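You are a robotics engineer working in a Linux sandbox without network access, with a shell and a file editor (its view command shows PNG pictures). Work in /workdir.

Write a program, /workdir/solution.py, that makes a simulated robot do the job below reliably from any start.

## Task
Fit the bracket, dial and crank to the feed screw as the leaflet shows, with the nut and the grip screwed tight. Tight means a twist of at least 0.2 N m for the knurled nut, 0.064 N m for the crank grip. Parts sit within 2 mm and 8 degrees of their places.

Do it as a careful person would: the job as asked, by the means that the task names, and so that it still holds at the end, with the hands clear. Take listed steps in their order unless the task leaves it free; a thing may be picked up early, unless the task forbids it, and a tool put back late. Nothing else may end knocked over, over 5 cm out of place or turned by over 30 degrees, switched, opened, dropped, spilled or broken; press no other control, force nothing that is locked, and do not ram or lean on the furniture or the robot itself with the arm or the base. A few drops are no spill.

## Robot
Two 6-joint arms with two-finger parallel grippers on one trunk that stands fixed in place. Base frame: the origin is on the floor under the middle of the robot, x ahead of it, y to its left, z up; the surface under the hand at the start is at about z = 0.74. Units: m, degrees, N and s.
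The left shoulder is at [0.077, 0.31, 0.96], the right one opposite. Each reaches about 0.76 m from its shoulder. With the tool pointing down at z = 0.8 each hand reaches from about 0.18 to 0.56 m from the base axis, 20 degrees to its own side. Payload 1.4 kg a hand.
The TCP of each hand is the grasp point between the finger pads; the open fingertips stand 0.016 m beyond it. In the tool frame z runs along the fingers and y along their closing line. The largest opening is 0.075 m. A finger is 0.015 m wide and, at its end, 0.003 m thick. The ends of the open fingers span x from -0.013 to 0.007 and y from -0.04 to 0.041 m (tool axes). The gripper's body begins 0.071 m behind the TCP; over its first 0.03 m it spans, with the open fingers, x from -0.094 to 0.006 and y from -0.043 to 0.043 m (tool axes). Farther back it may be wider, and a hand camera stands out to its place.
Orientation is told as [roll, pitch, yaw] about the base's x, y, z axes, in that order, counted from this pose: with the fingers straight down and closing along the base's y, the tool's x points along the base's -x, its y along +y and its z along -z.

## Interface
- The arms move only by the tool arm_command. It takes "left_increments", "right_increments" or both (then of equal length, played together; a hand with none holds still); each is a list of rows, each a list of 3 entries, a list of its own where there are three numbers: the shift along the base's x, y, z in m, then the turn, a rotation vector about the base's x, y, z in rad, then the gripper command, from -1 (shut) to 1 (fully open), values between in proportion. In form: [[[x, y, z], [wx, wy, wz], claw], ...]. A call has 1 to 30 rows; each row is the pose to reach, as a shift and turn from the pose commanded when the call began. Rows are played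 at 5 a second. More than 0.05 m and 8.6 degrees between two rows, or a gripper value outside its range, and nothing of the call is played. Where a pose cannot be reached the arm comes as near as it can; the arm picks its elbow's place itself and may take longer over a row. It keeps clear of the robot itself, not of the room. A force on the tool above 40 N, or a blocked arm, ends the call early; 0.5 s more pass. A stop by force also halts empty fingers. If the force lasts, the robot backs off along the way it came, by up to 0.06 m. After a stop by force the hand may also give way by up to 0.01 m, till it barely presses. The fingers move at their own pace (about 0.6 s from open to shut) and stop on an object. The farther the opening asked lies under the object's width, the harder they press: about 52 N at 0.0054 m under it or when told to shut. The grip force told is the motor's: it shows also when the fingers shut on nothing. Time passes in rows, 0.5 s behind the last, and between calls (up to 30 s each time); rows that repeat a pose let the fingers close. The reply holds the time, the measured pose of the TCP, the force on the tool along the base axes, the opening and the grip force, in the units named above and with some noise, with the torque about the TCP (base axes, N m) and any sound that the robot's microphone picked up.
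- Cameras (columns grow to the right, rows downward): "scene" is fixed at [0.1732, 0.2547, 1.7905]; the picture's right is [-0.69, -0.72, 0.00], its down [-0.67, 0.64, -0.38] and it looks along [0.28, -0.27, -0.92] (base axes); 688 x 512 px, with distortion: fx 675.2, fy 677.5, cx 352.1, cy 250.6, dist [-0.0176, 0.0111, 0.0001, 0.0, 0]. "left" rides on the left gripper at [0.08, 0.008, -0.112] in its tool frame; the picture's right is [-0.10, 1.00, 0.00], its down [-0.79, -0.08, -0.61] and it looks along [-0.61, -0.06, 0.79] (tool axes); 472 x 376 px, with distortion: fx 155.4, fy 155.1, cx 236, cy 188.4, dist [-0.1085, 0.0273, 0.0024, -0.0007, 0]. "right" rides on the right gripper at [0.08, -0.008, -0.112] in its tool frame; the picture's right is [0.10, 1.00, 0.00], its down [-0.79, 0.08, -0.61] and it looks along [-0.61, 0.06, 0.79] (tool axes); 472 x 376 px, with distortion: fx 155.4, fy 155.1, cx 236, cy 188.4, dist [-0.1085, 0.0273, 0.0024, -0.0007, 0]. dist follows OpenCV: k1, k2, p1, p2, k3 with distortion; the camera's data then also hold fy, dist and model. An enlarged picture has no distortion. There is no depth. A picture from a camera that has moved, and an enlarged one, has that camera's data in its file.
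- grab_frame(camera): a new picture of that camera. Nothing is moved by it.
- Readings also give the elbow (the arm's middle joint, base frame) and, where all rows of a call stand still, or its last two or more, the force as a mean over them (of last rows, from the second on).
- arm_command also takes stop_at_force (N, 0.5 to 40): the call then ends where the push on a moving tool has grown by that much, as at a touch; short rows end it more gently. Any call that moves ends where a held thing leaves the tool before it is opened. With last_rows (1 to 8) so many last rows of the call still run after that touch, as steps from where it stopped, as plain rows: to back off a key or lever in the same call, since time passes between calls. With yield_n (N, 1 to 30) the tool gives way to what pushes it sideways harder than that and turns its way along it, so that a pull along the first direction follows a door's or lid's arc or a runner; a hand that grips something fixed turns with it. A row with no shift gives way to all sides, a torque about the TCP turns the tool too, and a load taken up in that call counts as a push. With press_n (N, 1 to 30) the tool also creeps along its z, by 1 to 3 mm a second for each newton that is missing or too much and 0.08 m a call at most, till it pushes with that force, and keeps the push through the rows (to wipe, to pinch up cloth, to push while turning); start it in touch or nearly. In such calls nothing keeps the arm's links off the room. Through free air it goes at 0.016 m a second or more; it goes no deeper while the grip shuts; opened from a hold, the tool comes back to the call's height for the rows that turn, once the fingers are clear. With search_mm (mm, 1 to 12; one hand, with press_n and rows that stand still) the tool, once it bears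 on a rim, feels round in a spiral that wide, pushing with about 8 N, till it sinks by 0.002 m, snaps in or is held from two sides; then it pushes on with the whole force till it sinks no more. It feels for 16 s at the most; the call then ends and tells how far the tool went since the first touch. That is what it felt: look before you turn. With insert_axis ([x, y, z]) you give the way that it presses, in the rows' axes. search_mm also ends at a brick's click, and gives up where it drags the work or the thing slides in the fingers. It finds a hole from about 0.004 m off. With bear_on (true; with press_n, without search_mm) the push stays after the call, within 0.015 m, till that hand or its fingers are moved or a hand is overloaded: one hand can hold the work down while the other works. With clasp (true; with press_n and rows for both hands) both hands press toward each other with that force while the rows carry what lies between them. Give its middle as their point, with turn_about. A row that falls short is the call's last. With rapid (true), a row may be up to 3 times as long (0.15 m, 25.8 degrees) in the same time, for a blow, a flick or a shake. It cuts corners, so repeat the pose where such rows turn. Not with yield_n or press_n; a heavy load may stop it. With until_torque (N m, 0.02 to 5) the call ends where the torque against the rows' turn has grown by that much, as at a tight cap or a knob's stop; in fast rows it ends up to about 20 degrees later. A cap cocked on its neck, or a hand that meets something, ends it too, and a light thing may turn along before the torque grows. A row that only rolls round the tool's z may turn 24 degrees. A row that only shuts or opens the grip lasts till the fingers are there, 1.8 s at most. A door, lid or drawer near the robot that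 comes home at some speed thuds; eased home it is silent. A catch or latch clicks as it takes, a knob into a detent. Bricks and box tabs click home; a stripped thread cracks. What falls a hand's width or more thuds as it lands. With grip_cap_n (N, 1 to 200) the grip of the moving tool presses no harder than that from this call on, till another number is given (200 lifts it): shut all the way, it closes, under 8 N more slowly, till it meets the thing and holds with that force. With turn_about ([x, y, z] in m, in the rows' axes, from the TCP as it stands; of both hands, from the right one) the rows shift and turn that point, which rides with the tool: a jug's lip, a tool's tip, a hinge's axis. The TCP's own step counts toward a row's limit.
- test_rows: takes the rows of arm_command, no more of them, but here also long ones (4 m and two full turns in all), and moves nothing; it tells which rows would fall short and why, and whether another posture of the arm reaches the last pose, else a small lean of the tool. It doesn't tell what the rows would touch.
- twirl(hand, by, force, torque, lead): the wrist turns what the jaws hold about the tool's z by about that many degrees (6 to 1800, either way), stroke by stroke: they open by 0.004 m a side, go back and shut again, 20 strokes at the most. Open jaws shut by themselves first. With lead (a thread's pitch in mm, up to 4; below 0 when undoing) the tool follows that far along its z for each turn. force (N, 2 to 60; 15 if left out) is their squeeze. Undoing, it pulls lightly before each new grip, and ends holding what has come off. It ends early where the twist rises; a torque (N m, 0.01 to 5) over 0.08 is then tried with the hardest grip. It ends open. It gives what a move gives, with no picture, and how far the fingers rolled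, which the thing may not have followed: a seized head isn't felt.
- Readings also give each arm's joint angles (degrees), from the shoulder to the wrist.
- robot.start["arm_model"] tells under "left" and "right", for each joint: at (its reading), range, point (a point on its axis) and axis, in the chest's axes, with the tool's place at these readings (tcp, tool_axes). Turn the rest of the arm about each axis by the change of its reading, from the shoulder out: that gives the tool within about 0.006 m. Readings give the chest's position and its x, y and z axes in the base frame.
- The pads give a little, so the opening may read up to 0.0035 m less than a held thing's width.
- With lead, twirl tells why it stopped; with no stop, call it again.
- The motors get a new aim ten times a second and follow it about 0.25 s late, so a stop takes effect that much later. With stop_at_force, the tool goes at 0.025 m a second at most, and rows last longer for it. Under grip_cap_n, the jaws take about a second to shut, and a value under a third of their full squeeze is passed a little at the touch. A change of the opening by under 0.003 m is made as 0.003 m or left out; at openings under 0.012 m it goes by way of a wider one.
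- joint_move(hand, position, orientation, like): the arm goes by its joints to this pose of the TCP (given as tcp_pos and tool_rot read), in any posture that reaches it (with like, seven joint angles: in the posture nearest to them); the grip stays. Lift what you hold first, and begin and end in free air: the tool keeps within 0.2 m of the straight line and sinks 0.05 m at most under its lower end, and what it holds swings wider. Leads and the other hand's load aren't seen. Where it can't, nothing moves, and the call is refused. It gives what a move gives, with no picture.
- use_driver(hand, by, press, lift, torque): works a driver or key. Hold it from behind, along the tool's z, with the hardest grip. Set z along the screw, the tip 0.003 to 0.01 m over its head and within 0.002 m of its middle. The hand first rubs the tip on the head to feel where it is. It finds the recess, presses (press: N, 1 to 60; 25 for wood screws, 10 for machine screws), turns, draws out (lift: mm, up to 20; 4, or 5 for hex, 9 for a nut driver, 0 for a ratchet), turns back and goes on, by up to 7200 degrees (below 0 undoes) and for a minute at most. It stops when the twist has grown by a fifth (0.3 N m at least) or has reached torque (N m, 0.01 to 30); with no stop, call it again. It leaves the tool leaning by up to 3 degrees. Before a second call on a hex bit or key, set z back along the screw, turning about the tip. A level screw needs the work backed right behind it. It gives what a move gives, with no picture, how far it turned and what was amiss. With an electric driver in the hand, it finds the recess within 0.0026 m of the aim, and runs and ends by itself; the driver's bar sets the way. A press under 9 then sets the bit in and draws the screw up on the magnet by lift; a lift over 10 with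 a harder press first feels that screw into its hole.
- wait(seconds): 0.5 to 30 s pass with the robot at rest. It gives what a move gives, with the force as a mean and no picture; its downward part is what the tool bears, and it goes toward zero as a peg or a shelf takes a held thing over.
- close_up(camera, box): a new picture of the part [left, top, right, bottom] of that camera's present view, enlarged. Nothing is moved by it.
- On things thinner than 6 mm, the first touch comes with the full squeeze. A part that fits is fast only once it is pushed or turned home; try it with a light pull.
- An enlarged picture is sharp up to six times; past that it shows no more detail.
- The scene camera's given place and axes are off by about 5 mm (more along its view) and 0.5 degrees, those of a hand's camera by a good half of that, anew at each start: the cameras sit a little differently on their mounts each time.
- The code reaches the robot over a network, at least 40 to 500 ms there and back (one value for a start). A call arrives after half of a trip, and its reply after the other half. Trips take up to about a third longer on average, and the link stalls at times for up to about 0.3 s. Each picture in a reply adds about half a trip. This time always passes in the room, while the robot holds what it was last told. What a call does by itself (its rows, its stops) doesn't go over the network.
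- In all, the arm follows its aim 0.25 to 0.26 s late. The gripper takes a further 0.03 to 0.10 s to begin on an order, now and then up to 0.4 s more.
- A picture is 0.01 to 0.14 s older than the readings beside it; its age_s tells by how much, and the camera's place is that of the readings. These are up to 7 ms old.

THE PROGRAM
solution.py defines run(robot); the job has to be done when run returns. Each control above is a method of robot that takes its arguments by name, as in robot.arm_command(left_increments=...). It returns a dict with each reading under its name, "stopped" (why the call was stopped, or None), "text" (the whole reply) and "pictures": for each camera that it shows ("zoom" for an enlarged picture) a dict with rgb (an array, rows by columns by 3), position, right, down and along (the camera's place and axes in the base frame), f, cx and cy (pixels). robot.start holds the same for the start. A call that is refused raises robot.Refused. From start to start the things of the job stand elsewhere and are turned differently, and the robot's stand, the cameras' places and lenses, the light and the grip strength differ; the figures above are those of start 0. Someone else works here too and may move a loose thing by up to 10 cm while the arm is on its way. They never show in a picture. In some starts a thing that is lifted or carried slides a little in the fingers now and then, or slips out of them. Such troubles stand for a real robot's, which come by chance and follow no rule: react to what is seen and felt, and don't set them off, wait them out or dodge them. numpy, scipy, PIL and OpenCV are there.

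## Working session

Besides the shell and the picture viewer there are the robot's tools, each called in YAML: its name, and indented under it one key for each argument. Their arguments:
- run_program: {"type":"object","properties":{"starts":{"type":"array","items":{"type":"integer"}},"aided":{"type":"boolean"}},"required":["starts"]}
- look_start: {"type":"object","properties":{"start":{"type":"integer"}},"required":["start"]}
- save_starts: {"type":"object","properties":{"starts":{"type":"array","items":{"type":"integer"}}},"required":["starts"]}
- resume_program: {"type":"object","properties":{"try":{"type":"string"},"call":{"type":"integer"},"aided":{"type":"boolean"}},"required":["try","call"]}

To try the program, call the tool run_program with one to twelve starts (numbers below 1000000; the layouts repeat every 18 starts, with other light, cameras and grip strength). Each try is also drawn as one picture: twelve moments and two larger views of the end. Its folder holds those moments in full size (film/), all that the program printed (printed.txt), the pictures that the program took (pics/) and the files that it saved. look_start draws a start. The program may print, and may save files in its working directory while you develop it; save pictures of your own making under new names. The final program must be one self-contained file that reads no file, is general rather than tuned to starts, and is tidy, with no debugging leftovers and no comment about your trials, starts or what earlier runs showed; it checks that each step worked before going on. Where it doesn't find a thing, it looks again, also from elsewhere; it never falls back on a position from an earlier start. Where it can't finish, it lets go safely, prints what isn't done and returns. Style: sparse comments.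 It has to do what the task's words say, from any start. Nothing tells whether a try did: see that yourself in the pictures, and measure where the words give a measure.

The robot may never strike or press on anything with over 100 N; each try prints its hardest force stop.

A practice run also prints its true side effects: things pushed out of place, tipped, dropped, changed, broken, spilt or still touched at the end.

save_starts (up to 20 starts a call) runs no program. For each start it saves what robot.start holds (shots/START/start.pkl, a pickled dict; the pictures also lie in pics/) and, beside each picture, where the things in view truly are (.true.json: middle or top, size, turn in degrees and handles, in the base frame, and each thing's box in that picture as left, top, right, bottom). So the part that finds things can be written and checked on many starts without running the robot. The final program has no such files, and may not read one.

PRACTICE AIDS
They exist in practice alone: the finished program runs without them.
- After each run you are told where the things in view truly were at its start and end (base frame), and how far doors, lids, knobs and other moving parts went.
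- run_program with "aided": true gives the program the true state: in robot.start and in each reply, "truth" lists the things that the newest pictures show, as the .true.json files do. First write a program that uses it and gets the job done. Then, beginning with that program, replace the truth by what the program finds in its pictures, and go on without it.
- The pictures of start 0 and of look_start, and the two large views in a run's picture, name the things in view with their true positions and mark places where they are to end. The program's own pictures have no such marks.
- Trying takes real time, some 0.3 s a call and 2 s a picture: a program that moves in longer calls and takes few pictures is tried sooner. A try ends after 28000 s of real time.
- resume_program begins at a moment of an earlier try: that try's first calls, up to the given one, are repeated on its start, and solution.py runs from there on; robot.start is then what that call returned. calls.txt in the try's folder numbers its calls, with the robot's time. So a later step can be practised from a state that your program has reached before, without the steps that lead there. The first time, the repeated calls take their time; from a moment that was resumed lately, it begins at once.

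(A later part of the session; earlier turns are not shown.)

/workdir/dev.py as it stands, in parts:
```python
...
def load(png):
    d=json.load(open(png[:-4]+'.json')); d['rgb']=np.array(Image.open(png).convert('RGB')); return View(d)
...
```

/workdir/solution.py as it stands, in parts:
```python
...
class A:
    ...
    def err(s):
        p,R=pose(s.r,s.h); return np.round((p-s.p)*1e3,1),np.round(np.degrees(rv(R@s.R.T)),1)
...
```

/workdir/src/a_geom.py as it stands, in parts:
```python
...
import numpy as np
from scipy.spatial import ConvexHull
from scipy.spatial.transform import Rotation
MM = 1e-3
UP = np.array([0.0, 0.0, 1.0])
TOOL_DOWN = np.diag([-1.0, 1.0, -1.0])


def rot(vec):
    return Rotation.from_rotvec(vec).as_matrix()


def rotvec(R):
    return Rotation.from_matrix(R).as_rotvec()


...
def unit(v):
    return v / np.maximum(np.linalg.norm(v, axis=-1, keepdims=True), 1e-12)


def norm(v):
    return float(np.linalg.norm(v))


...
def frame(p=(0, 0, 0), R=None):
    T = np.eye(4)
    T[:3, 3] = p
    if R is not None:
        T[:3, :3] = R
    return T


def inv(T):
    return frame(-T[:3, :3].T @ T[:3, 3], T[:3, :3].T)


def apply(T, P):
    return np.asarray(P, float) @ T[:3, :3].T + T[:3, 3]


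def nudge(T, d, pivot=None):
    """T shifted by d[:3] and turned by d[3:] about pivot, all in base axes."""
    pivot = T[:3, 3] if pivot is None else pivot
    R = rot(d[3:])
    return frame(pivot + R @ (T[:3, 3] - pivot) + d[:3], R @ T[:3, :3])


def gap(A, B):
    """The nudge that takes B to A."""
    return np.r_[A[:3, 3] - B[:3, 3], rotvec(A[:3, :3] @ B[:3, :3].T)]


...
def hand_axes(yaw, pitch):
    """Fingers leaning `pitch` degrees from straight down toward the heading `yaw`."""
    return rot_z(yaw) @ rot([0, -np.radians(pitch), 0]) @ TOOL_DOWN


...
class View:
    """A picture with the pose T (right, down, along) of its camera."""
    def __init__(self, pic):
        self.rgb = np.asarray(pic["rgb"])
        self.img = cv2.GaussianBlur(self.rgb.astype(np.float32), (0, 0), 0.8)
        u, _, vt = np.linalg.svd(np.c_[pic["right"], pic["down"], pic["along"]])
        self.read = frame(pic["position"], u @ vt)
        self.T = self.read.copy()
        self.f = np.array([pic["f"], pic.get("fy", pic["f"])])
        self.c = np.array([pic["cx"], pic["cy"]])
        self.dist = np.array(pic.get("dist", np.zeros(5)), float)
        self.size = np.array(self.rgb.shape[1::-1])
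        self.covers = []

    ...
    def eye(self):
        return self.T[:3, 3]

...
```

```bash
cd /workdir && cat > src/b_kin.py <<'EOF'


class Chain:
    """An arm's joints: turret, shoulder, elbow, wrist pitch, wrist yaw and roll."""

    JOINTS = [0, 1, 3, 4, 5, 6]

    def __init__(self, start, side):
        model = start["arm_model"][side]
        chest = frame(start["chest position"], square(np.transpose(start["chest axes"])))
        self.at = np.radians(model["at"])[self.JOINTS]
        self.low, self.high = np.radians(model["range"])[self.JOINTS].T
        self.points = apply(chest, model["point"])[self.JOINTS]
        self.axes = unit(np.array(model["axis"])[self.JOINTS] @ chest[:3, :3].T)
        self.tool = chest @ frame(model["tcp"], square(np.transpose(model["tool_axes"])))
        self.root = self.points[0]

    def forward(self, q):
        """Tool poses and Jacobians for rows of joint angles."""
        R, t = np.tile(np.eye(3), (len(q), 1, 1)), np.zeros((len(q), 3))
        points, axes = [], []
        for point, axis, angle in zip(self.points, self.axes, (q - self.at).T):
            points.append(R @ point + t)
            axes.append(R @ axis)
            R = R @ rot(angle[:, None] * axis)
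            t = points[-1] - R @ point
        T = np.tile(np.eye(4), (len(q), 1, 1))
        T[:, :3, :3], T[:, :3, 3] = R @ self.tool[:3, :3], R @ self.tool[:3, 3] + t
        points, axes = np.stack(points, 1), np.stack(axes, 1)
        J = np.concatenate([np.cross(axes, T[:, None, :3, 3] - points), axes], 2)
        return T, J.transpose(0, 2, 1)

    def solve(self, poses):
        """Joint angles for the poses, and how many degrees each stays inside the joints' ranges."""
        poses = np.reshape(poses, (-1, 4, 4))
        q = np.tile(self.at, (len(poses), 1))
        for _ in range(14):
            T, J = self.forward(q)
            miss = np.c_[poses[:, :3, 3] - T[:, :3, 3], rotvec(poses[:, :3, :3] @ T[:, :3, :3].transpose(0, 2, 1))]
            size = np.linalg.norm(miss * [1, 1, 1, 0.2, 0.2, 0.2], axis=1)
            if size.max() < 1e-6:
                break
            Jt = J.transpose(0, 2, 1)
            step = (Jt @ np.linalg.solve(J @ Jt + 1e-6 * np.eye(6), miss[..., None]))[..., 0]
            q = np.clip(q + step / np.maximum(1, np.abs(step).max(1) / 0.6)[:, None], self.low, self.high)
        room = np.minimum(q - self.low, self.high - q)
        room[:, 2] = np.minimum(room[:, 2], (q[:, 2] - np.radians(STRAIGHT_ELBOW)) / 3)
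        return q, np.where(size < 1e-4, np.degrees(room.min(1)), -10 - size / MM)
EOF
python3 - <<'EOF'
import re
s=open('/workdir/src/a_geom.py').read()
s=s.replace('''def norm(v):''','''def square(M):
    u, _, vt = np.linalg.svd(M)
    return u @ vt


def norm(v):''').replace('''        u, _, vt = np.linalg.svd(np.c_[pic["right"], pic["down"], pic["along"]])
        self.read = frame(pic["position"], u @ vt)
''','''        self.read = frame(pic["position"], square(np.c_[pic["right"], pic["down"], pic["along"]]))
''').replace("TOOL_DOWN = np.diag([-1.0, 1.0, -1.0])\n","TOOL_DOWN = np.diag([-1.0, 1.0, -1.0])\nSTRAIGHT_ELBOW = 20\n")
open('/workdir/src/a_geom.py','w').write(s)
EOF
cat src/a_geom.py src/b_kin.py > lib0.py
cat > e4.py <<'EOF'
import pickle
def tool_of(r,h): return frame(r[h+'_tcp_pos'],Rotation.from_euler('xyz',r[h+'_tool_rot'],degrees=True).as_matrix()@TOOL_DOWN)
def run(robot):
    log=[];rng=np.random.default_rng(0)
    h='left';aim=tool_of(robot.start,h)
    def go(T,hold=0,tag=''):
        nonlocal aim
        d=gap(T,aim);n=int(max(1,np.ceil(max(norm(d[:3])/.03,norm(d[3:])/.12))))
        rows=[[(d[:3]*i/n).tolist(),(d[3:]*i/n).tolist(),1.] for i in range(1,n+1)]
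        r=robot.arm_command(**{h+'_increments':rows+rows[-1:]*hold});aim=T
        log.append((tag,T,r));return r
    T0=frame([.46,.06,1.0],hand_axes(-35,45))
    go(T0,2,'big')
    for i in range(4): log.append(('wait',aim,robot.wait(seconds=.5)))
    for ax in (0,1,2):
        for s in [1]*8+[-1]*12+[1]*4:
            d=np.zeros(6);d[ax]=s*.0007;go(nudge(aim,d),0,f'ax{ax}')
    for i in range(40):
        go(nudge(T0,np.r_[rng.normal(size=3)*.008,rng.normal(size=3)*.03]),i%2*2,'rand')
    for i in range(20):
        go(nudge(aim,np.r_[rng.normal(size=3)*.0015,0,0,0]),0,'small')
    pickle.dump((robot.start,log),open('log.pkl','wb'))
EOF
cat lib0.py e4.py > solution.py
cat > t2.py <<'EOF'
from lib0 import *
import pickle,time
st=pickle.load(open('shots/0/start.pkl','rb'))
c=Chain(st,'right')
P=[frame([.53,-.035,.95],hand_axes(y,p)) for p in(30,45,60,75,90) for y in range(-90,131,10)]
t=time.time();q,m=c.solve(P);print(time.time()-t)
np.set_printoptions(linewidth=200)
print(m.reshape(5,-1).round().astype(int))
EOF
python3 t2.py
```

```text
0.011686325073242188
[[-115 -119 -108  -91  -69  -48  -33  -14    4    7    9   10   10   10    9    7    4  -18  -54  -36  -50  -68  -87]
 [-132 -127 -124  -96  -62  -20    7   13   16   18   20   21   21   21   20   18   16   12    6  -23  -53  -83 -109]
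 [-157 -136 -123 -105  -48    5   15   20   23   25   27   28   28   28   27   25   23   19   14    3  -88 -141 -151]
 [-181 -155 -132 -116  -80   11   19   25   28   30   32   33   33   33   32   30   28   25   18    9  -94 -140 -163]
 [-207 -175 -144 -139 -129    1   11   22   29   26   24   23   22   23   24   26   29   21   10  -12 -120 -127 -181]]
```

run_program:
  starts: [0,26]

```text
start 0: the program ran to its end; ended at 129 s after 137 calls; force stops 0; side effects: none; picture: runs/009_start0/film.png
truly, at the start (base frame, m): thrust race middle [0.365, 0.025, 0.766], turned -90.0 degrees; thrust race middle [0.365, 0.085, 0.766], turned -90.0 degrees; screw bracket middle [0.44, 0.041, 0.765], turned 139.0 degrees; dial hub middle [0.365, 0.239, 0.768], turned -8.0 degrees; graduated dial middle [0.541, 0.21, 0.764], turned -85.0 degrees; fibre washer middle [0.365, -0.195, 0.764], turned -90.0 degrees; crank arm middle [0.48, -0.249, 0.768], turned -90.0 degrees; black washer middle [0.365, -0.26, 0.764], turned -90.0 degrees; knurled nut middle [0.556, -0.176, 0.763], turned -171.0 degrees; crank grip middle [0.48, -0.355, 0.788], turned -90.0 degrees; feed screw middle [0.48, -0.085, 0.845], turned -90.0 degrees; feed screw board middle [0.445, -0.085, 0.758], turned -90.0 degrees
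truly, at the end (base frame, m): thrust race middle [0.365, 0.025, 0.766], turned -90.0 degrees; thrust race middle [0.365, 0.085, 0.766], turned -90.0 degrees; screw bracket middle [0.44, 0.041, 0.765], turned 139.0 degrees; dial hub middle [0.365, 0.239, 0.768], turned -8.0 degrees; graduated dial middle [0.541, 0.21, 0.764], turned -85.0 degrees; fibre washer middle [0.365, -0.195, 0.764], turned -90.0 degrees; crank arm middle [0.48, -0.249, 0.768], turned -90.0 degrees; black washer middle [0.365, -0.26, 0.764], turned -90.0 degrees; knurled nut middle [0.556, -0.176, 0.763], turned -171.0 degrees; crank grip middle [0.48, -0.355, 0.788], turned -90.0 degrees; feed screw middle [0.48, -0.085, 0.845], turned -90.0 degrees; feed screw board middle [0.445, -0.085, 0.758], turned -90.0 degrees; leaflet middle [0.728, -0.051, 0.873], turned -90.0 degrees

start 26: the program ran to its end; ended at 122 s after 137 calls; force stops 0; side effects: none; picture: runs/009_start26/film.png
truly, at the start (base frame, m): thrust race middle [0.365, 0.125, 0.766], turned -90.0 degrees; thrust race middle [0.365, 0.185, 0.766], turned -90.0 degrees; screw bracket middle [0.478, 0.185, 0.765], turned -105.0 degrees; dial hub middle [0.485, 0.322, 0.768], turned 136.0 degrees; graduated dial middle [0.393, 0.316, 0.764], turned 17.0 degrees; fibre washer middle [0.365, -0.095, 0.764], turned -90.0 degrees; crank arm middle [0.48, -0.149, 0.768], turned -90.0 degrees; black washer middle [0.365, -0.16, 0.764], turned -90.0 degrees; knurled nut middle [0.326, -0.239, 0.763], turned 38.0 degrees; crank grip middle [0.48, -0.255, 0.788], turned -90.0 degrees; feed screw middle [0.48, 0.015, 0.845], turned -90.0 degrees; feed screw board middle [0.445, 0.015, 0.758], turned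 -90.0 degrees
truly, at the end (base frame, m): thrust race middle [0.365, 0.125, 0.766], turned -90.0 degrees; thrust race middle [0.365, 0.185, 0.766], turned -90.0 degrees; screw bracket middle [0.478, 0.185, 0.765], turned -105.0 degrees; dial hub middle [0.485, 0.322, 0.768], turned 136.0 degrees; graduated dial middle [0.393, 0.316, 0.764], turned 17.0 degrees; fibre washer middle [0.365, -0.095, 0.764], turned -90.0 degrees; crank arm middle [0.48, -0.149, 0.768], turned -90.0 degrees; black washer middle [0.365, -0.16, 0.764], turned -90.0 degrees; knurled nut middle [0.326, -0.239, 0.763], turned 38.0 degrees; crank grip middle [0.48, -0.255, 0.788], turned -90.0 degrees; feed screw middle [0.48, 0.015, 0.845], turned -90.0 degrees; feed screw board middle [0.445, 0.015, 0.758], turned -90.0 degrees; leaflet middle [0.72, 0.071, 0.873], turned -89.0 degrees
```

```bash
cd /workdir && cat > t3.py <<'EOF'
from lib0 import *
import pickle
np.set_printoptions(precision=2,suppress=True,linewidth=200)
def tool_of(r,h): return frame(r[h+'_tcp_pos'],Rotation.from_euler('xyz',r[h+'_tool_rot'],degrees=True).as_matrix()@TOOL_DOWN)
st,log=pickle.load(open('runs/009_start0/log.pkl','rb'))
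c=Chain(st,'left')
qa=np.degrees(c.solve([e[1] for e in log])[0]);Tr=[tool_of(e[2],'left') for e in log];qr=np.degrees(c.solve(Tr)[0])
for i,e in enumerate(log):
    if i<30 or 54<i<66 or 76<i<100 or i>117: print(e[0],'aim',(e[1][:3,3]-log[0][1][:3,3])*1e3,'err',gap(Tr[i],e[1])[:3]*1e3,'dq',qa[i]-qa[i-1],'lag',qr[i]-qa[i])
EOF
python3 t3.py
```

```text
big aim [0. 0. 0.] err [-4.  -0.1 -0.8] dq [ -1.7    3.88 -13.5   14.99  -0.7    1.15] lag [ 0.07 -0.33  0.31  0.55 -0.44  0.31]
wait aim [0. 0. 0.] err [-3.9 -0.1 -0.6] dq [0. 0. 0. 0. 0. 0.] lag [ 0.07 -0.32  0.24  0.6  -0.44  0.3 ]
wait aim [0. 0. 0.] err [-3.8 -0.1 -0.6] dq [0. 0. 0. 0. 0. 0.] lag [ 0.06 -0.3   0.22  0.6  -0.45  0.29]
wait aim [0. 0. 0.] err [-3.7 -0.2 -0.5] dq [0. 0. 0. 0. 0. 0.] lag [ 0.06 -0.27  0.16  0.63 -0.44  0.3 ]
wait aim [0. 0. 0.] err [-3.6 -0.2 -0.4] dq [0. 0. 0. 0. 0. 0.] lag [ 0.06 -0.25  0.12  0.66 -0.45  0.29]
ax0 aim [0.7 0.  0. ] err [-4.1  0.2 -0.8] dq [-0.05  0.13 -0.16  0.03 -0.04 -0.04] lag [ 0.06 -0.39  0.38  0.53 -0.37  0.37]
ax0 aim [1.4 0.  0. ] err [-4.4  0.7 -1. ] dq [-0.05  0.13 -0.16  0.03 -0.04 -0.04] lag [ 0.02 -0.5   0.56  0.46 -0.4   0.34]
ax0 aim [2.1 0.  0. ] err [-4.1  0.5 -1.3] dq [-0.05  0.13 -0.16  0.03 -0.04 -0.04] lag [ 0.02 -0.41  0.53  0.41 -0.4   0.34]
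ax0 aim [2.8 0.  0. ] err [-3.3 -0.1 -0.5] dq [-0.05  0.13 -0.16  0.03 -0.04 -0.04] lag [ 0.04 -0.28  0.24  0.47 -0.4   0.36]
ax0 aim [3.5 0.  0. ] err [-2.9  0.  -0.6] dq [-0.05  0.13 -0.17  0.03 -0.04 -0.04] lag [ 0.04 -0.22  0.19  0.45 -0.3   0.36]
ax0 aim [4.2 0.  0. ] err [-2.9  0.  -0.9] dq [-0.05  0.13 -0.17  0.03 -0.04 -0.04] lag [ 0.04 -0.22  0.25  0.38 -0.3   0.36]
ax0 aim [4.9 0.  0. ] err [-2.8  1.  -1.6] dq [-0.05  0.13 -0.17  0.03 -0.04 -0.04] lag [-0.06 -0.3   0.52  0.2  -0.26  0.29]
ax0 aim [5.6 0.  0. ] err [-3.4  1.  -1.5] dq [-0.05  0.13 -0.17  0.04 -0.04 -0.04] lag [-0.01 -0.42  0.64  0.19 -0.23  0.32]
ax0 aim [4.9 0.  0. ] err [-2.6  1.  -1.5] dq [ 0.05 -0.13  0.17 -0.04  0.04  0.04] lag [-0.07 -0.27  0.45  0.23 -0.27  0.28]
ax0 aim [4.2 0.  0. ] err [-2.3  0.6 -1.4] dq [ 0.05 -0.13  0.17 -0.03  0.04  0.04] lag [-0.06 -0.16  0.3   0.29 -0.34  0.21]
ax0 aim [3.5 0.  0. ] err [-2.3  0.5 -2.1] dq [ 0.05 -0.13  0.17 -0.03  0.04  0.04] lag [-0.05 -0.07  0.29  0.3  -0.32  0.22]
ax0 aim [2.8 0.  0. ] err [-1.6  0.6 -2.2] dq [ 0.05 -0.13  0.17 -0.03  0.04  0.04] lag [-0.11  0.06  0.15  0.31 -0.37  0.17]
ax0 aim [2.1 0.  0. ] err [-2.6  0.1 -3.5] dq [ 0.05 -0.13  0.16 -0.03  0.04  0.04] lag [ 0.01  0.09  0.3   0.33 -0.34  0.18]
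ax0 aim [1.4 0.  0. ] err [-2.   0.1 -3.4] dq [ 0.05 -0.13  0.16 -0.03  0.04  0.04] lag [-0.03  0.2   0.14  0.38 -0.37  0.15]
ax0 aim [0.7 0.  0. ] err [-1.7  0.2 -2.4] dq [ 0.05 -0.13  0.16 -0.03  0.04  0.04] lag [-0.07  0.16  0.02  0.45 -0.4   0.12]
ax0 aim [0. 0. 0.] err [-1.5  0.3 -2.3] dq [ 0.05 -0.13  0.16 -0.03  0.04  0.04] lag [-0.12  0.19 -0.04  0.49 -0.51  0.02]
ax0 aim [-0.7  0.   0. ] err [-1.8  0.5 -3.5] dq [ 0.05 -0.13  0.16 -0.03  0.04  0.04] lag [-0.12  0.2   0.16  0.37 -0.5   0.01]
ax0 aim [-1.4  0.   0. ] err [-2.2 -0.4 -2.9] dq [ 0.05 -0.13  0.16 -0.03  0.04  0.04] lag [ 0.    0.22  0.    0.51 -0.49  0.03]
ax0 aim [-2.1  0.   0. ] err [-2.4  0.5 -2.9] dq [ 0.05 -0.13  0.16 -0.03  0.04  0.04] lag [-0.06  0.08  0.18  0.47 -0.43 -0.01]
ax0 aim [-2.8  0.   0. ] err [-1.9  0.3 -2.9] dq [ 0.05 -0.13  0.16 -0.03  0.04  0.04] lag [-0.09  0.2   0.03  0.5  -0.52 -0.11]
ax0 aim [-2.1  0.   0. ] err [-2.6  0.2 -2.9] dq [-0.05  0.13 -0.16  0.03 -0.04 -0.04] lag [-0.02  0.08  0.18  0.48 -0.47 -0.06]
ax0 aim [-1.4  0.   0. ] err [-3.2  0.4 -2.9] dq [-0.05  0.13 -0.16  0.03 -0.04 -0.04] lag [-0.   -0.06  0.34  0.45 -0.46 -0.05]
ax0 aim [-0.7  0.   0. ] err [-3.6  0.4 -2.9] dq [-0.05  0.13 -0.16  0.03 -0.04 -0.04] lag [ 0.02 -0.21  0.58  0.26 -0.45 -0.02]
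ax0 aim [0. 0. 0.] err [-3.1  0.9 -1.6] dq [-0.05  0.13 -0.16  0.03 -0.04 -0.04] lag [-0.06 -0.27  0.41  0.38 -0.44 -0.01]
ax1 aim [0.  0.7 0. ] err [-3.1  0.2 -1.6] dq [-0.09 -0.08  0.09 -0.01 -0.06 -0.06] lag [ 0.03 -0.19  0.32  0.4  -0.38  0.06]
ax2 aim [0.  0.  2.1] err [-1.6  0.  -2.4] dq [-0.   -0.01 -0.15  0.16 -0.   -0.  ] lag [ 0.02 -0.11  0.56 -0.24 -0.25 -0.07]
ax2 aim [0.  0.  2.8] err [-1.4 -0.5 -1.9] dq [-0.   -0.01 -0.15  0.16 -0.   -0.  ] lag [ 0.06 -0.1   0.49 -0.28 -0.22 -0.03]
ax2 aim [0.  0.  3.5] err [-1.3 -0.5 -2.4] dq [-0.   -0.01 -0.15  0.16 -0.   -0.  ] lag [ 0.06 -0.07  0.57 -0.39 -0.22 -0.04]
ax2 aim [0.  0.  4.2] err [-0.7 -0.9 -2. ] dq [-0.   -0.01 -0.15  0.16 -0.   -0.  ] lag [ 0.03 -0.06  0.58 -0.6  -0.32 -0.11]
ax2 aim [0.  0.  4.9] err [ 0.4 -1.2 -0.7] dq [-0.   -0.01 -0.15  0.16 -0.   -0.  ] lag [-0.02 -0.06  0.45 -0.77 -0.38 -0.13]
ax2 aim [0.  0.  5.6] err [ 0.6 -1.2 -0.9] dq [-0.   -0.01 -0.15  0.16 -0.   -0.  ] lag [ 0.   -0.1   0.6  -0.99 -0.27 -0.11]
ax2 aim [0.  0.  4.9] err [ 0.5 -1.2 -0.1] dq [ 0.    0.01  0.15 -0.16  0.    0.  ] lag [ 0.01 -0.13  0.45 -0.81 -0.26 -0.1 ]
ax2 aim [0.  0.  4.2] err [ 0.6 -0.9  0.5] dq [ 0.    0.01  0.15 -0.16  0.    0.  ] lag [-0.01 -0.15  0.35 -0.68 -0.21 -0.05]
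ax2 aim [0.  0.  3.5] err [ 0.6 -0.8  1.1] dq [ 0.    0.01  0.15 -0.16  0.    0.  ] lag [-0.02 -0.17  0.23 -0.55 -0.22 -0.06]
ax2 aim [0.  0.  2.8] err [ 0.3 -1.4  1. ] dq [ 0.    0.01  0.15 -0.16  0.    0.  ] lag [ 0.01 -0.07  0.08 -0.39 -0.36 -0.11]
ax2 aim [0.  0.  2.1] err [ 0.  -0.7  0.6] dq [ 0.    0.01  0.15 -0.16  0.    0.  ] lag [-0.03 -0.06  0.04 -0.17 -0.3  -0.08]
rand aim [ 1.01 -1.06  5.12] err [-0.21 -1.64 -1.12] dq [ 0.45 -0.3  -0.43  0.    1.19  0.31] lag [ 0.12  0.13  0.12 -0.29 -0.26 -0.29]
rand aim [10.43  7.58 -5.63] err [-1.73  1.82 -1.07] dq [-2.72  0.2   3.   -4.42 -3.74 -0.86] lag [ 0.14 -0.06 -0.08  0.79  0.8   0.46]
rand aim [-18.6   -1.75  -9.97] err [-3.6  -0.55 -3.23] dq [ 3.61 -3.96  5.36 -0.96  2.69  1.53] lag [ 0.05  0.07  0.2   0.56 -0.75 -0.32]
rand aim [ 3.29  8.34 -1.03] err [-1.49 -3.04  1.13] dq [-1.51  3.92 -7.69  5.52  2.01 -2.52] lag [ 0.23 -0.32  0.41 -0.58 -0.39  0.52]
rand aim [ 7.23  0.75 -5.95] err [-3.43  3.95 -1.15] dq [-0.75  0.48  1.55 -3.77 -3.24  1.86] lag [ 0.23 -0.46  0.3   1.04  1.18 -0.35]
rand aim [-8.08 -1.67 -1.27] err [ 0.68 -1.93 -0.73] dq [ 2.15 -1.09 -1.03  4.37  2.81  0.56] lag [ 0.09 -0.03  0.49 -0.99 -0.31 -0.39]
rand aim [-5.23 -1.04  6.27] err [ 0.83 -2.96 -0.27] dq [ 1.23 -0.56 -0.3  -0.41  4.2   0.33] lag [-0.03  0.41 -0.38 -0.13 -0.89 -0.33]
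rand aim [10.77  6.25  2.12] err [2.63 0.55 1.48] dq [-3.97  4.01 -5.25  3.54 -5.86  1.3 ] lag [ 0.06 -0.06  0.05 -0.62  0.68 -0.32]
rand aim [14.41 10.52  2.86] err [-3.01  2.78 -4.06] dq [-1.34 -1.84  3.72 -4.66 -2.58 -2.44] lag [ 0.14  0.26 -0.25  1.47  0.92  0.59]
rand aim [-10.31   3.16   3.44] err [-2.29 -0.46 -3.34] dq [ 3.8  -3.99  4.6  -0.67  3.82 -1.69] lag [-0.03  0.33 -0.12  0.68 -0.52  0.43]
rand aim [-3.49 -9.36 13.91] err [4.59 0.36 3.59] dq [ 0.04  3.44 -7.07  4.67 -1.65  2.72] lag [-0.11 -0.27  0.28 -1.4   0.39 -0.9 ]
rand aim [12.67 10.56  5.07] err [-1.27  2.94 -2.87] dq [-4.32 -0.35  3.59 -5.03 -3.55 -0.18] lag [-0.04  0.09  0.01  0.76  0.54 -0.29]
rand aim [ 8.03 -4.94 14.58] err [ 0.17 -2.66  1.92] dq [ 3.21  0.33 -2.47  1.7   4.    1.12] lag [-0.04 -0.22  0.3  -0.83 -0.99 -0.42]
rand aim [ 0.39 16.02  1.51] err [-1.39  1.48 -3.31] dq [-2.74 -2.56  5.37 -1.39 -3.92 -4.93] lag [0.04 0.14 0.17 0.4  0.47 0.48]
rand aim [-10.22   5.04   4.65] err [ 0.12 -4.54 -1.45] dq [ 4.7  -0.26 -1.01  2.1   8.99  4.43] lag [-0.09  0.11  0.51 -1.21 -1.84 -1.06]
rand aim [-2.3  12.6  -3.46] err [-1.1   2.7   0.36] dq [-3.45  0.57  1.39 -2.28 -5.99 -0.5 ] lag [-0.08 -0.28  0.07  0.54  0.45  0.09]
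rand aim [  1.29  -4.68 -10.73] err [-3.39  4.28 -2.87] dq [ 1.54  2.52 -1.19 -1.66  0.19  1.89] lag [-0.07 -0.41  0.63  0.69  0.28 -0.79]
rand aim [-1.31 -8.59  6.98] err [ 0.51 -1.71 -2.18] dq [ 1.06 -1.56 -1.23  1.14  1.21 -0.6 ] lag [-0.14  0.31  0.16 -0.51 -0.82 -0.06]
rand aim [-18.     3.09  -4.65] err [ 1.9  -3.29 -0.25] dq [ 0.2  -2.64  4.49  0.4   0.65 -1.42] lag [ 0.02  0.39 -0.12 -0.76 -0.36  0.8 ]
rand aim [ 5.55 -6.07 11.37] err [ 1.75 -2.53  1.73] dq [ -0.25   6.73 -12.85   7.99   1.04   0.95] lag [ 0.03  0.24 -0.44 -0.29 -0.4  -0.17]
rand aim [6.3  6.75 0.6 ] err [-4.    5.05 -6.4 ] dq [-3.37 -3.5   8.66 -8.24 -6.39 -3.06] lag [ 0.21  0.31 -0.17  1.99  1.73  0.9 ]
rand aim [-11.38   2.07  -4.55] err [-1.82 -0.07 -3.75] dq [ 2.92 -3.57  5.97 -3.63  4.36  2.29] lag [-0.05  0.39 -0.11  0.63 -0.57 -0.36]
rand aim [ 2.87 10.58 -0.11] err [ 4.93 -5.78  4.91] dq [ -1.49   5.61 -10.75  10.61   0.68  -0.66] lag [ 0.08 -0.44  0.8  -2.93 -0.67  0.08]
small aim [ -8.84  -7.33 -12.57] err [-0.86  0.63 -3.53] dq [-0.29 -0.44  0.44  0.01 -0.22 -0.19] lag [0.03 0.31 0.03 0.32 0.24 0.44]
small aim [ -9.41  -3.5  -13.05] err [-1.69  0.5  -4.25] dq [-0.47 -0.51  0.69 -0.17 -0.36 -0.3 ] lag [0.2  0.31 0.08 0.45 0.5  0.46]
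small aim [-11.24  -3.2  -13.11] err [-0.26  0.9  -3.09] dq [ 0.11 -0.37  0.43 -0.07  0.09  0.07] lag [ 0.01  0.37 -0.12  0.41  0.35  0.36]
small aim [ -9.64  -4.58 -11.91] err [-2.06  1.28 -3.49] dq [ 0.06  0.4  -0.73  0.33  0.04  0.04] lag [ 0.08 -0.05  0.5   0.1   0.31  0.34]
small aim [ -8.36  -5.58 -11.66] err [-1.84  0.88 -1.44] dq [ 0.03  0.33 -0.44  0.1   0.02  0.02] lag [ 0.12 -0.23  0.43  0.05  0.34  0.33]
small aim [ -9.61  -2.06 -12.72] err [-0.99  0.16 -2.58] dq [-0.37 -0.57  0.9  -0.31 -0.29 -0.24] lag [ 0.22  0.28 -0.14  0.49  0.61  0.49]
small aim [-10.29  -3.66 -13.24] err [-0.71  1.26 -2.46] dq [ 0.27  0.07  0.04 -0.12  0.21  0.18] lag [ 0.02  0.21 -0.09  0.53  0.38  0.3 ]
small aim [-10.3   -2.51 -14.15] err [-1.7   1.21 -3.85] dq [-0.16 -0.09  0.31 -0.22 -0.12 -0.1 ] lag [0.15 0.21 0.11 0.52 0.57 0.42]
small aim [-10.58  -4.64 -15.39] err [-1.72  1.64 -2.61] dq [ 0.31  0.24  0.02 -0.27  0.24  0.2 ] lag [0.03 0.06 0.06 0.64 0.32 0.23]
small aim [ -6.44  -3.07 -16.56] err [-3.36  2.17 -2.74] dq [-0.55  0.63 -0.46 -0.15 -0.42 -0.35] lag [ 0.17 -0.3   0.51  0.53  0.66  0.51]
small aim [ -8.45  -4.54 -16.6 ] err [-2.05  1.94 -2.6 ] dq [ 0.36 -0.2   0.25 -0.06  0.28  0.23] lag [ 0.06 -0.1   0.31  0.44  0.43  0.26]
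small aim [ -8.4   -5.65 -18.53] err [-1.5   1.75 -0.77] dq [ 0.15  0.22  0.2  -0.42  0.11  0.09] lag [ 0.   -0.18  0.09  0.53  0.29  0.17]
small aim [ -6.26  -4.98 -19.09] err [-2.44  2.08 -1.41] dq [-0.27  0.34 -0.26 -0.07 -0.2  -0.17] lag [ 0.09 -0.3   0.33  0.51  0.53  0.35]
small aim [ -6.59  -5.77 -23.49] err [-1.71  2.07 -0.71] dq [ 0.13  0.23  0.75 -0.99  0.1   0.09] lag [ 0.01 -0.2   0.04  0.7   0.38  0.23]
small aim [ -6.42  -7.38 -25.  ] err [-1.18  2.28 -0.2 ] dq [ 0.2   0.28  0.02 -0.31  0.15  0.13] lag [-0.1  -0.21 -0.    0.66  0.22  0.11]
small aim [ -7.38  -6.28 -26.75] err [-1.32  1.38 -0.55] dq [-0.07 -0.2   0.65 -0.44 -0.05 -0.04] lag [ 0.05 -0.   -0.28  0.94  0.34  0.18]
small aim [ -9.53  -5.32 -25.62] err [-0.37  1.02 -2.28] dq [ 0.05 -0.55  0.38  0.17  0.04  0.03] lag [ 0.02  0.3  -0.23  0.58  0.32  0.17]
small aim [-10.97  -4.48 -26.06] err [-0.83  1.38 -3.04] dq [ 0.01 -0.33  0.48 -0.15  0.    0.  ] lag [-0.03  0.28 -0.09  0.57  0.19  0.12]
small aim [-10.52  -6.37 -24.81] err [-1.98  1.57 -4.19] dq [ 0.22  0.23 -0.55  0.32  0.17  0.14] lag [0.03 0.1  0.38 0.27 0.18 0.04]
```

```bash
cd /workdir && cat > src/d_arm.py <<'EOF'


class Trouble(Exception):
    pass


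class Arm:
    """One arm. Poses are true ones: what the camera shows of the readings' error is learnt and taken out."""

    def __init__(self, robot, side):
        self.robot, self.side = robot, side
        self.sign = 1 if side == "left" else -1
        self.chain = Chain(robot.start, side)
        self.fixes, self.weights = [], None
        self.claw = 1.0
        self.held = None
        self.take(robot.start)
        self.goal = self.read
        self.camera = self.mount = inv(self.read) @ View(robot.start["pictures"][side]).read

    def take(self, reply):
        def get(key):
            return reply[f"{self.side}_{key}"]
        self.read = frame(get("tcp_pos"), Rotation.from_euler("xyz", get("tool_rot"), degrees=True).as_matrix() @ TOOL_DOWN)
        self.q = np.radians(get("joint angles"))[Chain.JOINTS]
        self.width = get("grip_width")
        self.force, self.moment = np.array(get("force")), np.array(get("moment"))
        return reply

    def _causes(self, q):
        """How each source of error (joint zeros, sag, play, mounting) moves the tool, per standard deviation."""
        T, J = self.chain.forward(q)
        R, eye = T[:, :3, :3], np.tile(np.eye(3), (len(q), 1, 1))
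        weight = -(J[:, 2] + np.cross(J[:, 3:], (R @ [-0.02, 0, -0.11])[..., None], axis=1)[:, 2])
        lever = np.cross(eye, (T[:, :3, 3] - self.chain.root)[:, None]).transpose(0, 2, 1)
        return np.concatenate([J * np.radians([0.3, 0.3, 0.5, 2.5, 1.5, 2.0]),
                               J * (weight * np.radians([0, 0.5, 1.5, 4, 3, 0]))[:, None],
                               J[..., 4:] * (np.tanh(weight[:, 4:] / 0.01) * np.radians([0.2, 0.8]))[:, None],
                               np.concatenate([eye * 0.008, eye * 0], 1),
                               np.concatenate([R * 0.002, R * 0], 1),
                               np.concatenate([lever, eye], 1) * np.radians(0.5)], 2)

    def _kernel(self, qa, ta, qb, tb):
        K = np.einsum("aik,bjk->aibj", self._causes(qa), self._causes(qb))
        near = np.exp(-0.5 * (((qa[:, None] - qb) / 0.5) ** 2).sum(2))
        recent = np.exp(-np.abs(ta[:, None] - tb) / 3)
        K += np.einsum("ab,ij->aibj", near * (1 + recent), np.diag([0.6 * MM] * 3 + [0.003] * 3) ** 2)
        return K.reshape(6 * len(qa), 6 * len(qb))

    def learn(self, true, cov):
        self.fixes = [*self.fixes[-45:], (self.q, gap(true, self.read), cov)]
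        q, errors, covs = (np.array(a) for a in zip(*self.fixes))
        age = np.arange(len(q))[::-1]
        self.weights = q, age, np.linalg.inv(self._kernel(q, age, q, age) + block_diag(*covs)), errors.ravel()

    def error(self, q):
        if not self.fixes:
            return np.zeros((len(q), 6))
        known, age, inverse, errors = self.weights
        return (self._kernel(q, np.zeros(len(q)), known, age) @ (inverse @ errors)).reshape(-1, 6)

    def doubt(self):
        """Covariance of the present pose."""
        q, now = self.q[None], np.array([-1])
        cov = self._kernel(q, now, q, now)
        if self.fixes:
            K = self._kernel(q, now, *self.weights[:2])
            cov = cov - K @ self.weights[2] @ K.T
        return cov

    @property
    def pose(self):
        return nudge(self.read, self.error(self.q[None])[0])

    def readings(self, poses):
        """What the arm has to read to be truly at these poses."""
        reads = poses
        for _ in range(2):
            reads = [nudge(T, -d) for T, d in zip(poses, self.error(self.chain.solve(reads)[0]))]
        return reads

    def play(self, reads, base=None, hold=0, **options):
        """Runs through the readings, counted from base: the last goal, or the present reading to shed an error."""
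        base = self.goal if base is None else base
        reads = [*reads, *reads[-1:] * hold]
        for i in range(0, len(reads), 30):
            steps = [gap(T, base) for T in reads[i:i + 30]]
            rows = [[d[:3].tolist(), d[3:].tolist(), self.claw] for d in steps]
            reply = self.take(self.robot.arm_command(**{self.side + "_increments": rows}, **options))
            if reply["stopped"]:
                self.goal = self.read
                return reply["stopped"]
            base = self.goal = reads[i:i + 30][-1]
        return None

    def follow(self, poses, speed=0.03, turn=0.11, **options):
        """Goes through the poses, easing in and out."""
        path = [self.read, *self.readings(poses)]
        steps = [gap(b, a) for a, b in zip(path, path[1:])]
        ends = np.cumsum([max(norm(d[:3]) / speed, norm(d[3:]) / turn, 1e-6) for d in steps])
        n = int(np.ceil(ends[-1])) + (3 if ends[-1] > 1.5 else 0)
        pace = np.minimum(np.minimum(np.arange(n) + 1, n - np.arange(n)), 3)
        reads = []
        for s in np.cumsum(pace) / pace.sum() * ends[-1]:
            i = min(np.searchsorted(ends, s), len(steps) - 1)
            begin = ends[i - 1] if i else 0
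            reads.append(nudge(path[i], steps[i] * (s - begin) / (ends[i] - begin)))
        return self.play(reads, self.read, **options)

    def settle(self, T, within=0.8 * MM, tries=4):
        """Trims the friction's lag away. Returns what is left of it."""
        goal = self.readings([T])[0]
        for _ in range(tries):
            miss = gap(goal, self.read)
            if norm(miss[:3]) < within and norm(miss[3:]) < 0.012:
                break
            if norm(miss[:3]) > 0.03 or norm(miss[3:]) > 0.14:
                break
            self.play([goal], self.read, hold=2)
        return norm(gap(goal, self.read)[:3])

    def jaws(self, opening, **options):
        self.claw = float(np.clip(2 * opening / 0.075 - 1, -1, 1))
        self.play([self.goal], hold=1, **options)

    def picture(self, box=None):
        if box is None:
            return View(self.robot.grab_frame(camera=self.side)["pictures"][self.side])
        return View(self.robot.close_up(camera=self.side, box=[int(b) for b in box])["pictures"]["zoom"])
EOF
sed -i 's/^from scipy.spatial import ConvexHull/from scipy.linalg import block_diag\nfrom scipy.spatial import ConvexHull/' src/a_geom.py
cat src/a_geom.py src/b_kin.py src/d_arm.py > lib0.py
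cat > e5.py <<'EOF'
import pickle,os
def run(robot):
    print(os.getcwd(),os.path.exists('/workdir/err.pkl'))
    log=[];L=Arm(robot,'left');R=Arm(robot,'right')
    truth={}
    def snap(a,tag,boxes=()):
        r=robot.grab_frame(camera=a.side)
        zs=[robot.close_up(camera=a.side,box=b)['pictures']['zoom'] for b in boxes]
        log.append(dict(tag=tag,h=a.side,read=a.read,q=a.q,pic=r['pictures'][a.side],zooms=zs,truth=r.get('truth'),keys=list(r),other=(L if a is R else R).read,w=(L.width,R.width)))
    for a in(L,R): a.follow([frame([.3,.33*a.sign,1.03],hand_axes(0,10))],hold=2)
    r=robot.grab_frame(camera='scene');log.append(dict(tag='scene',pic=r['pictures']['scene'],truth=r.get('truth')))
    for a in(L,R):
        a.follow([frame([.36,.17*a.sign,1.02],hand_axes(-10*a.sign,15))],hold=2);snap(a,'first')
    S=[np.array(t['centre']) for e in log for t in e['truth'] if t['name']=='feed screw'][0]*[1,1,0]
    for a in(L,R):
        a.follow([frame(S+[-.08,.2*a.sign,.98],hand_axes(0,20))],hold=2);snap(a,'survey',[[0,10,260,216],[212,10,472,216]])
    pickle.dump((robot.start,log),open('log.pkl','wb'))
EOF
cat lib0.py e5.py > solution.py
```

```text
(no output)
```

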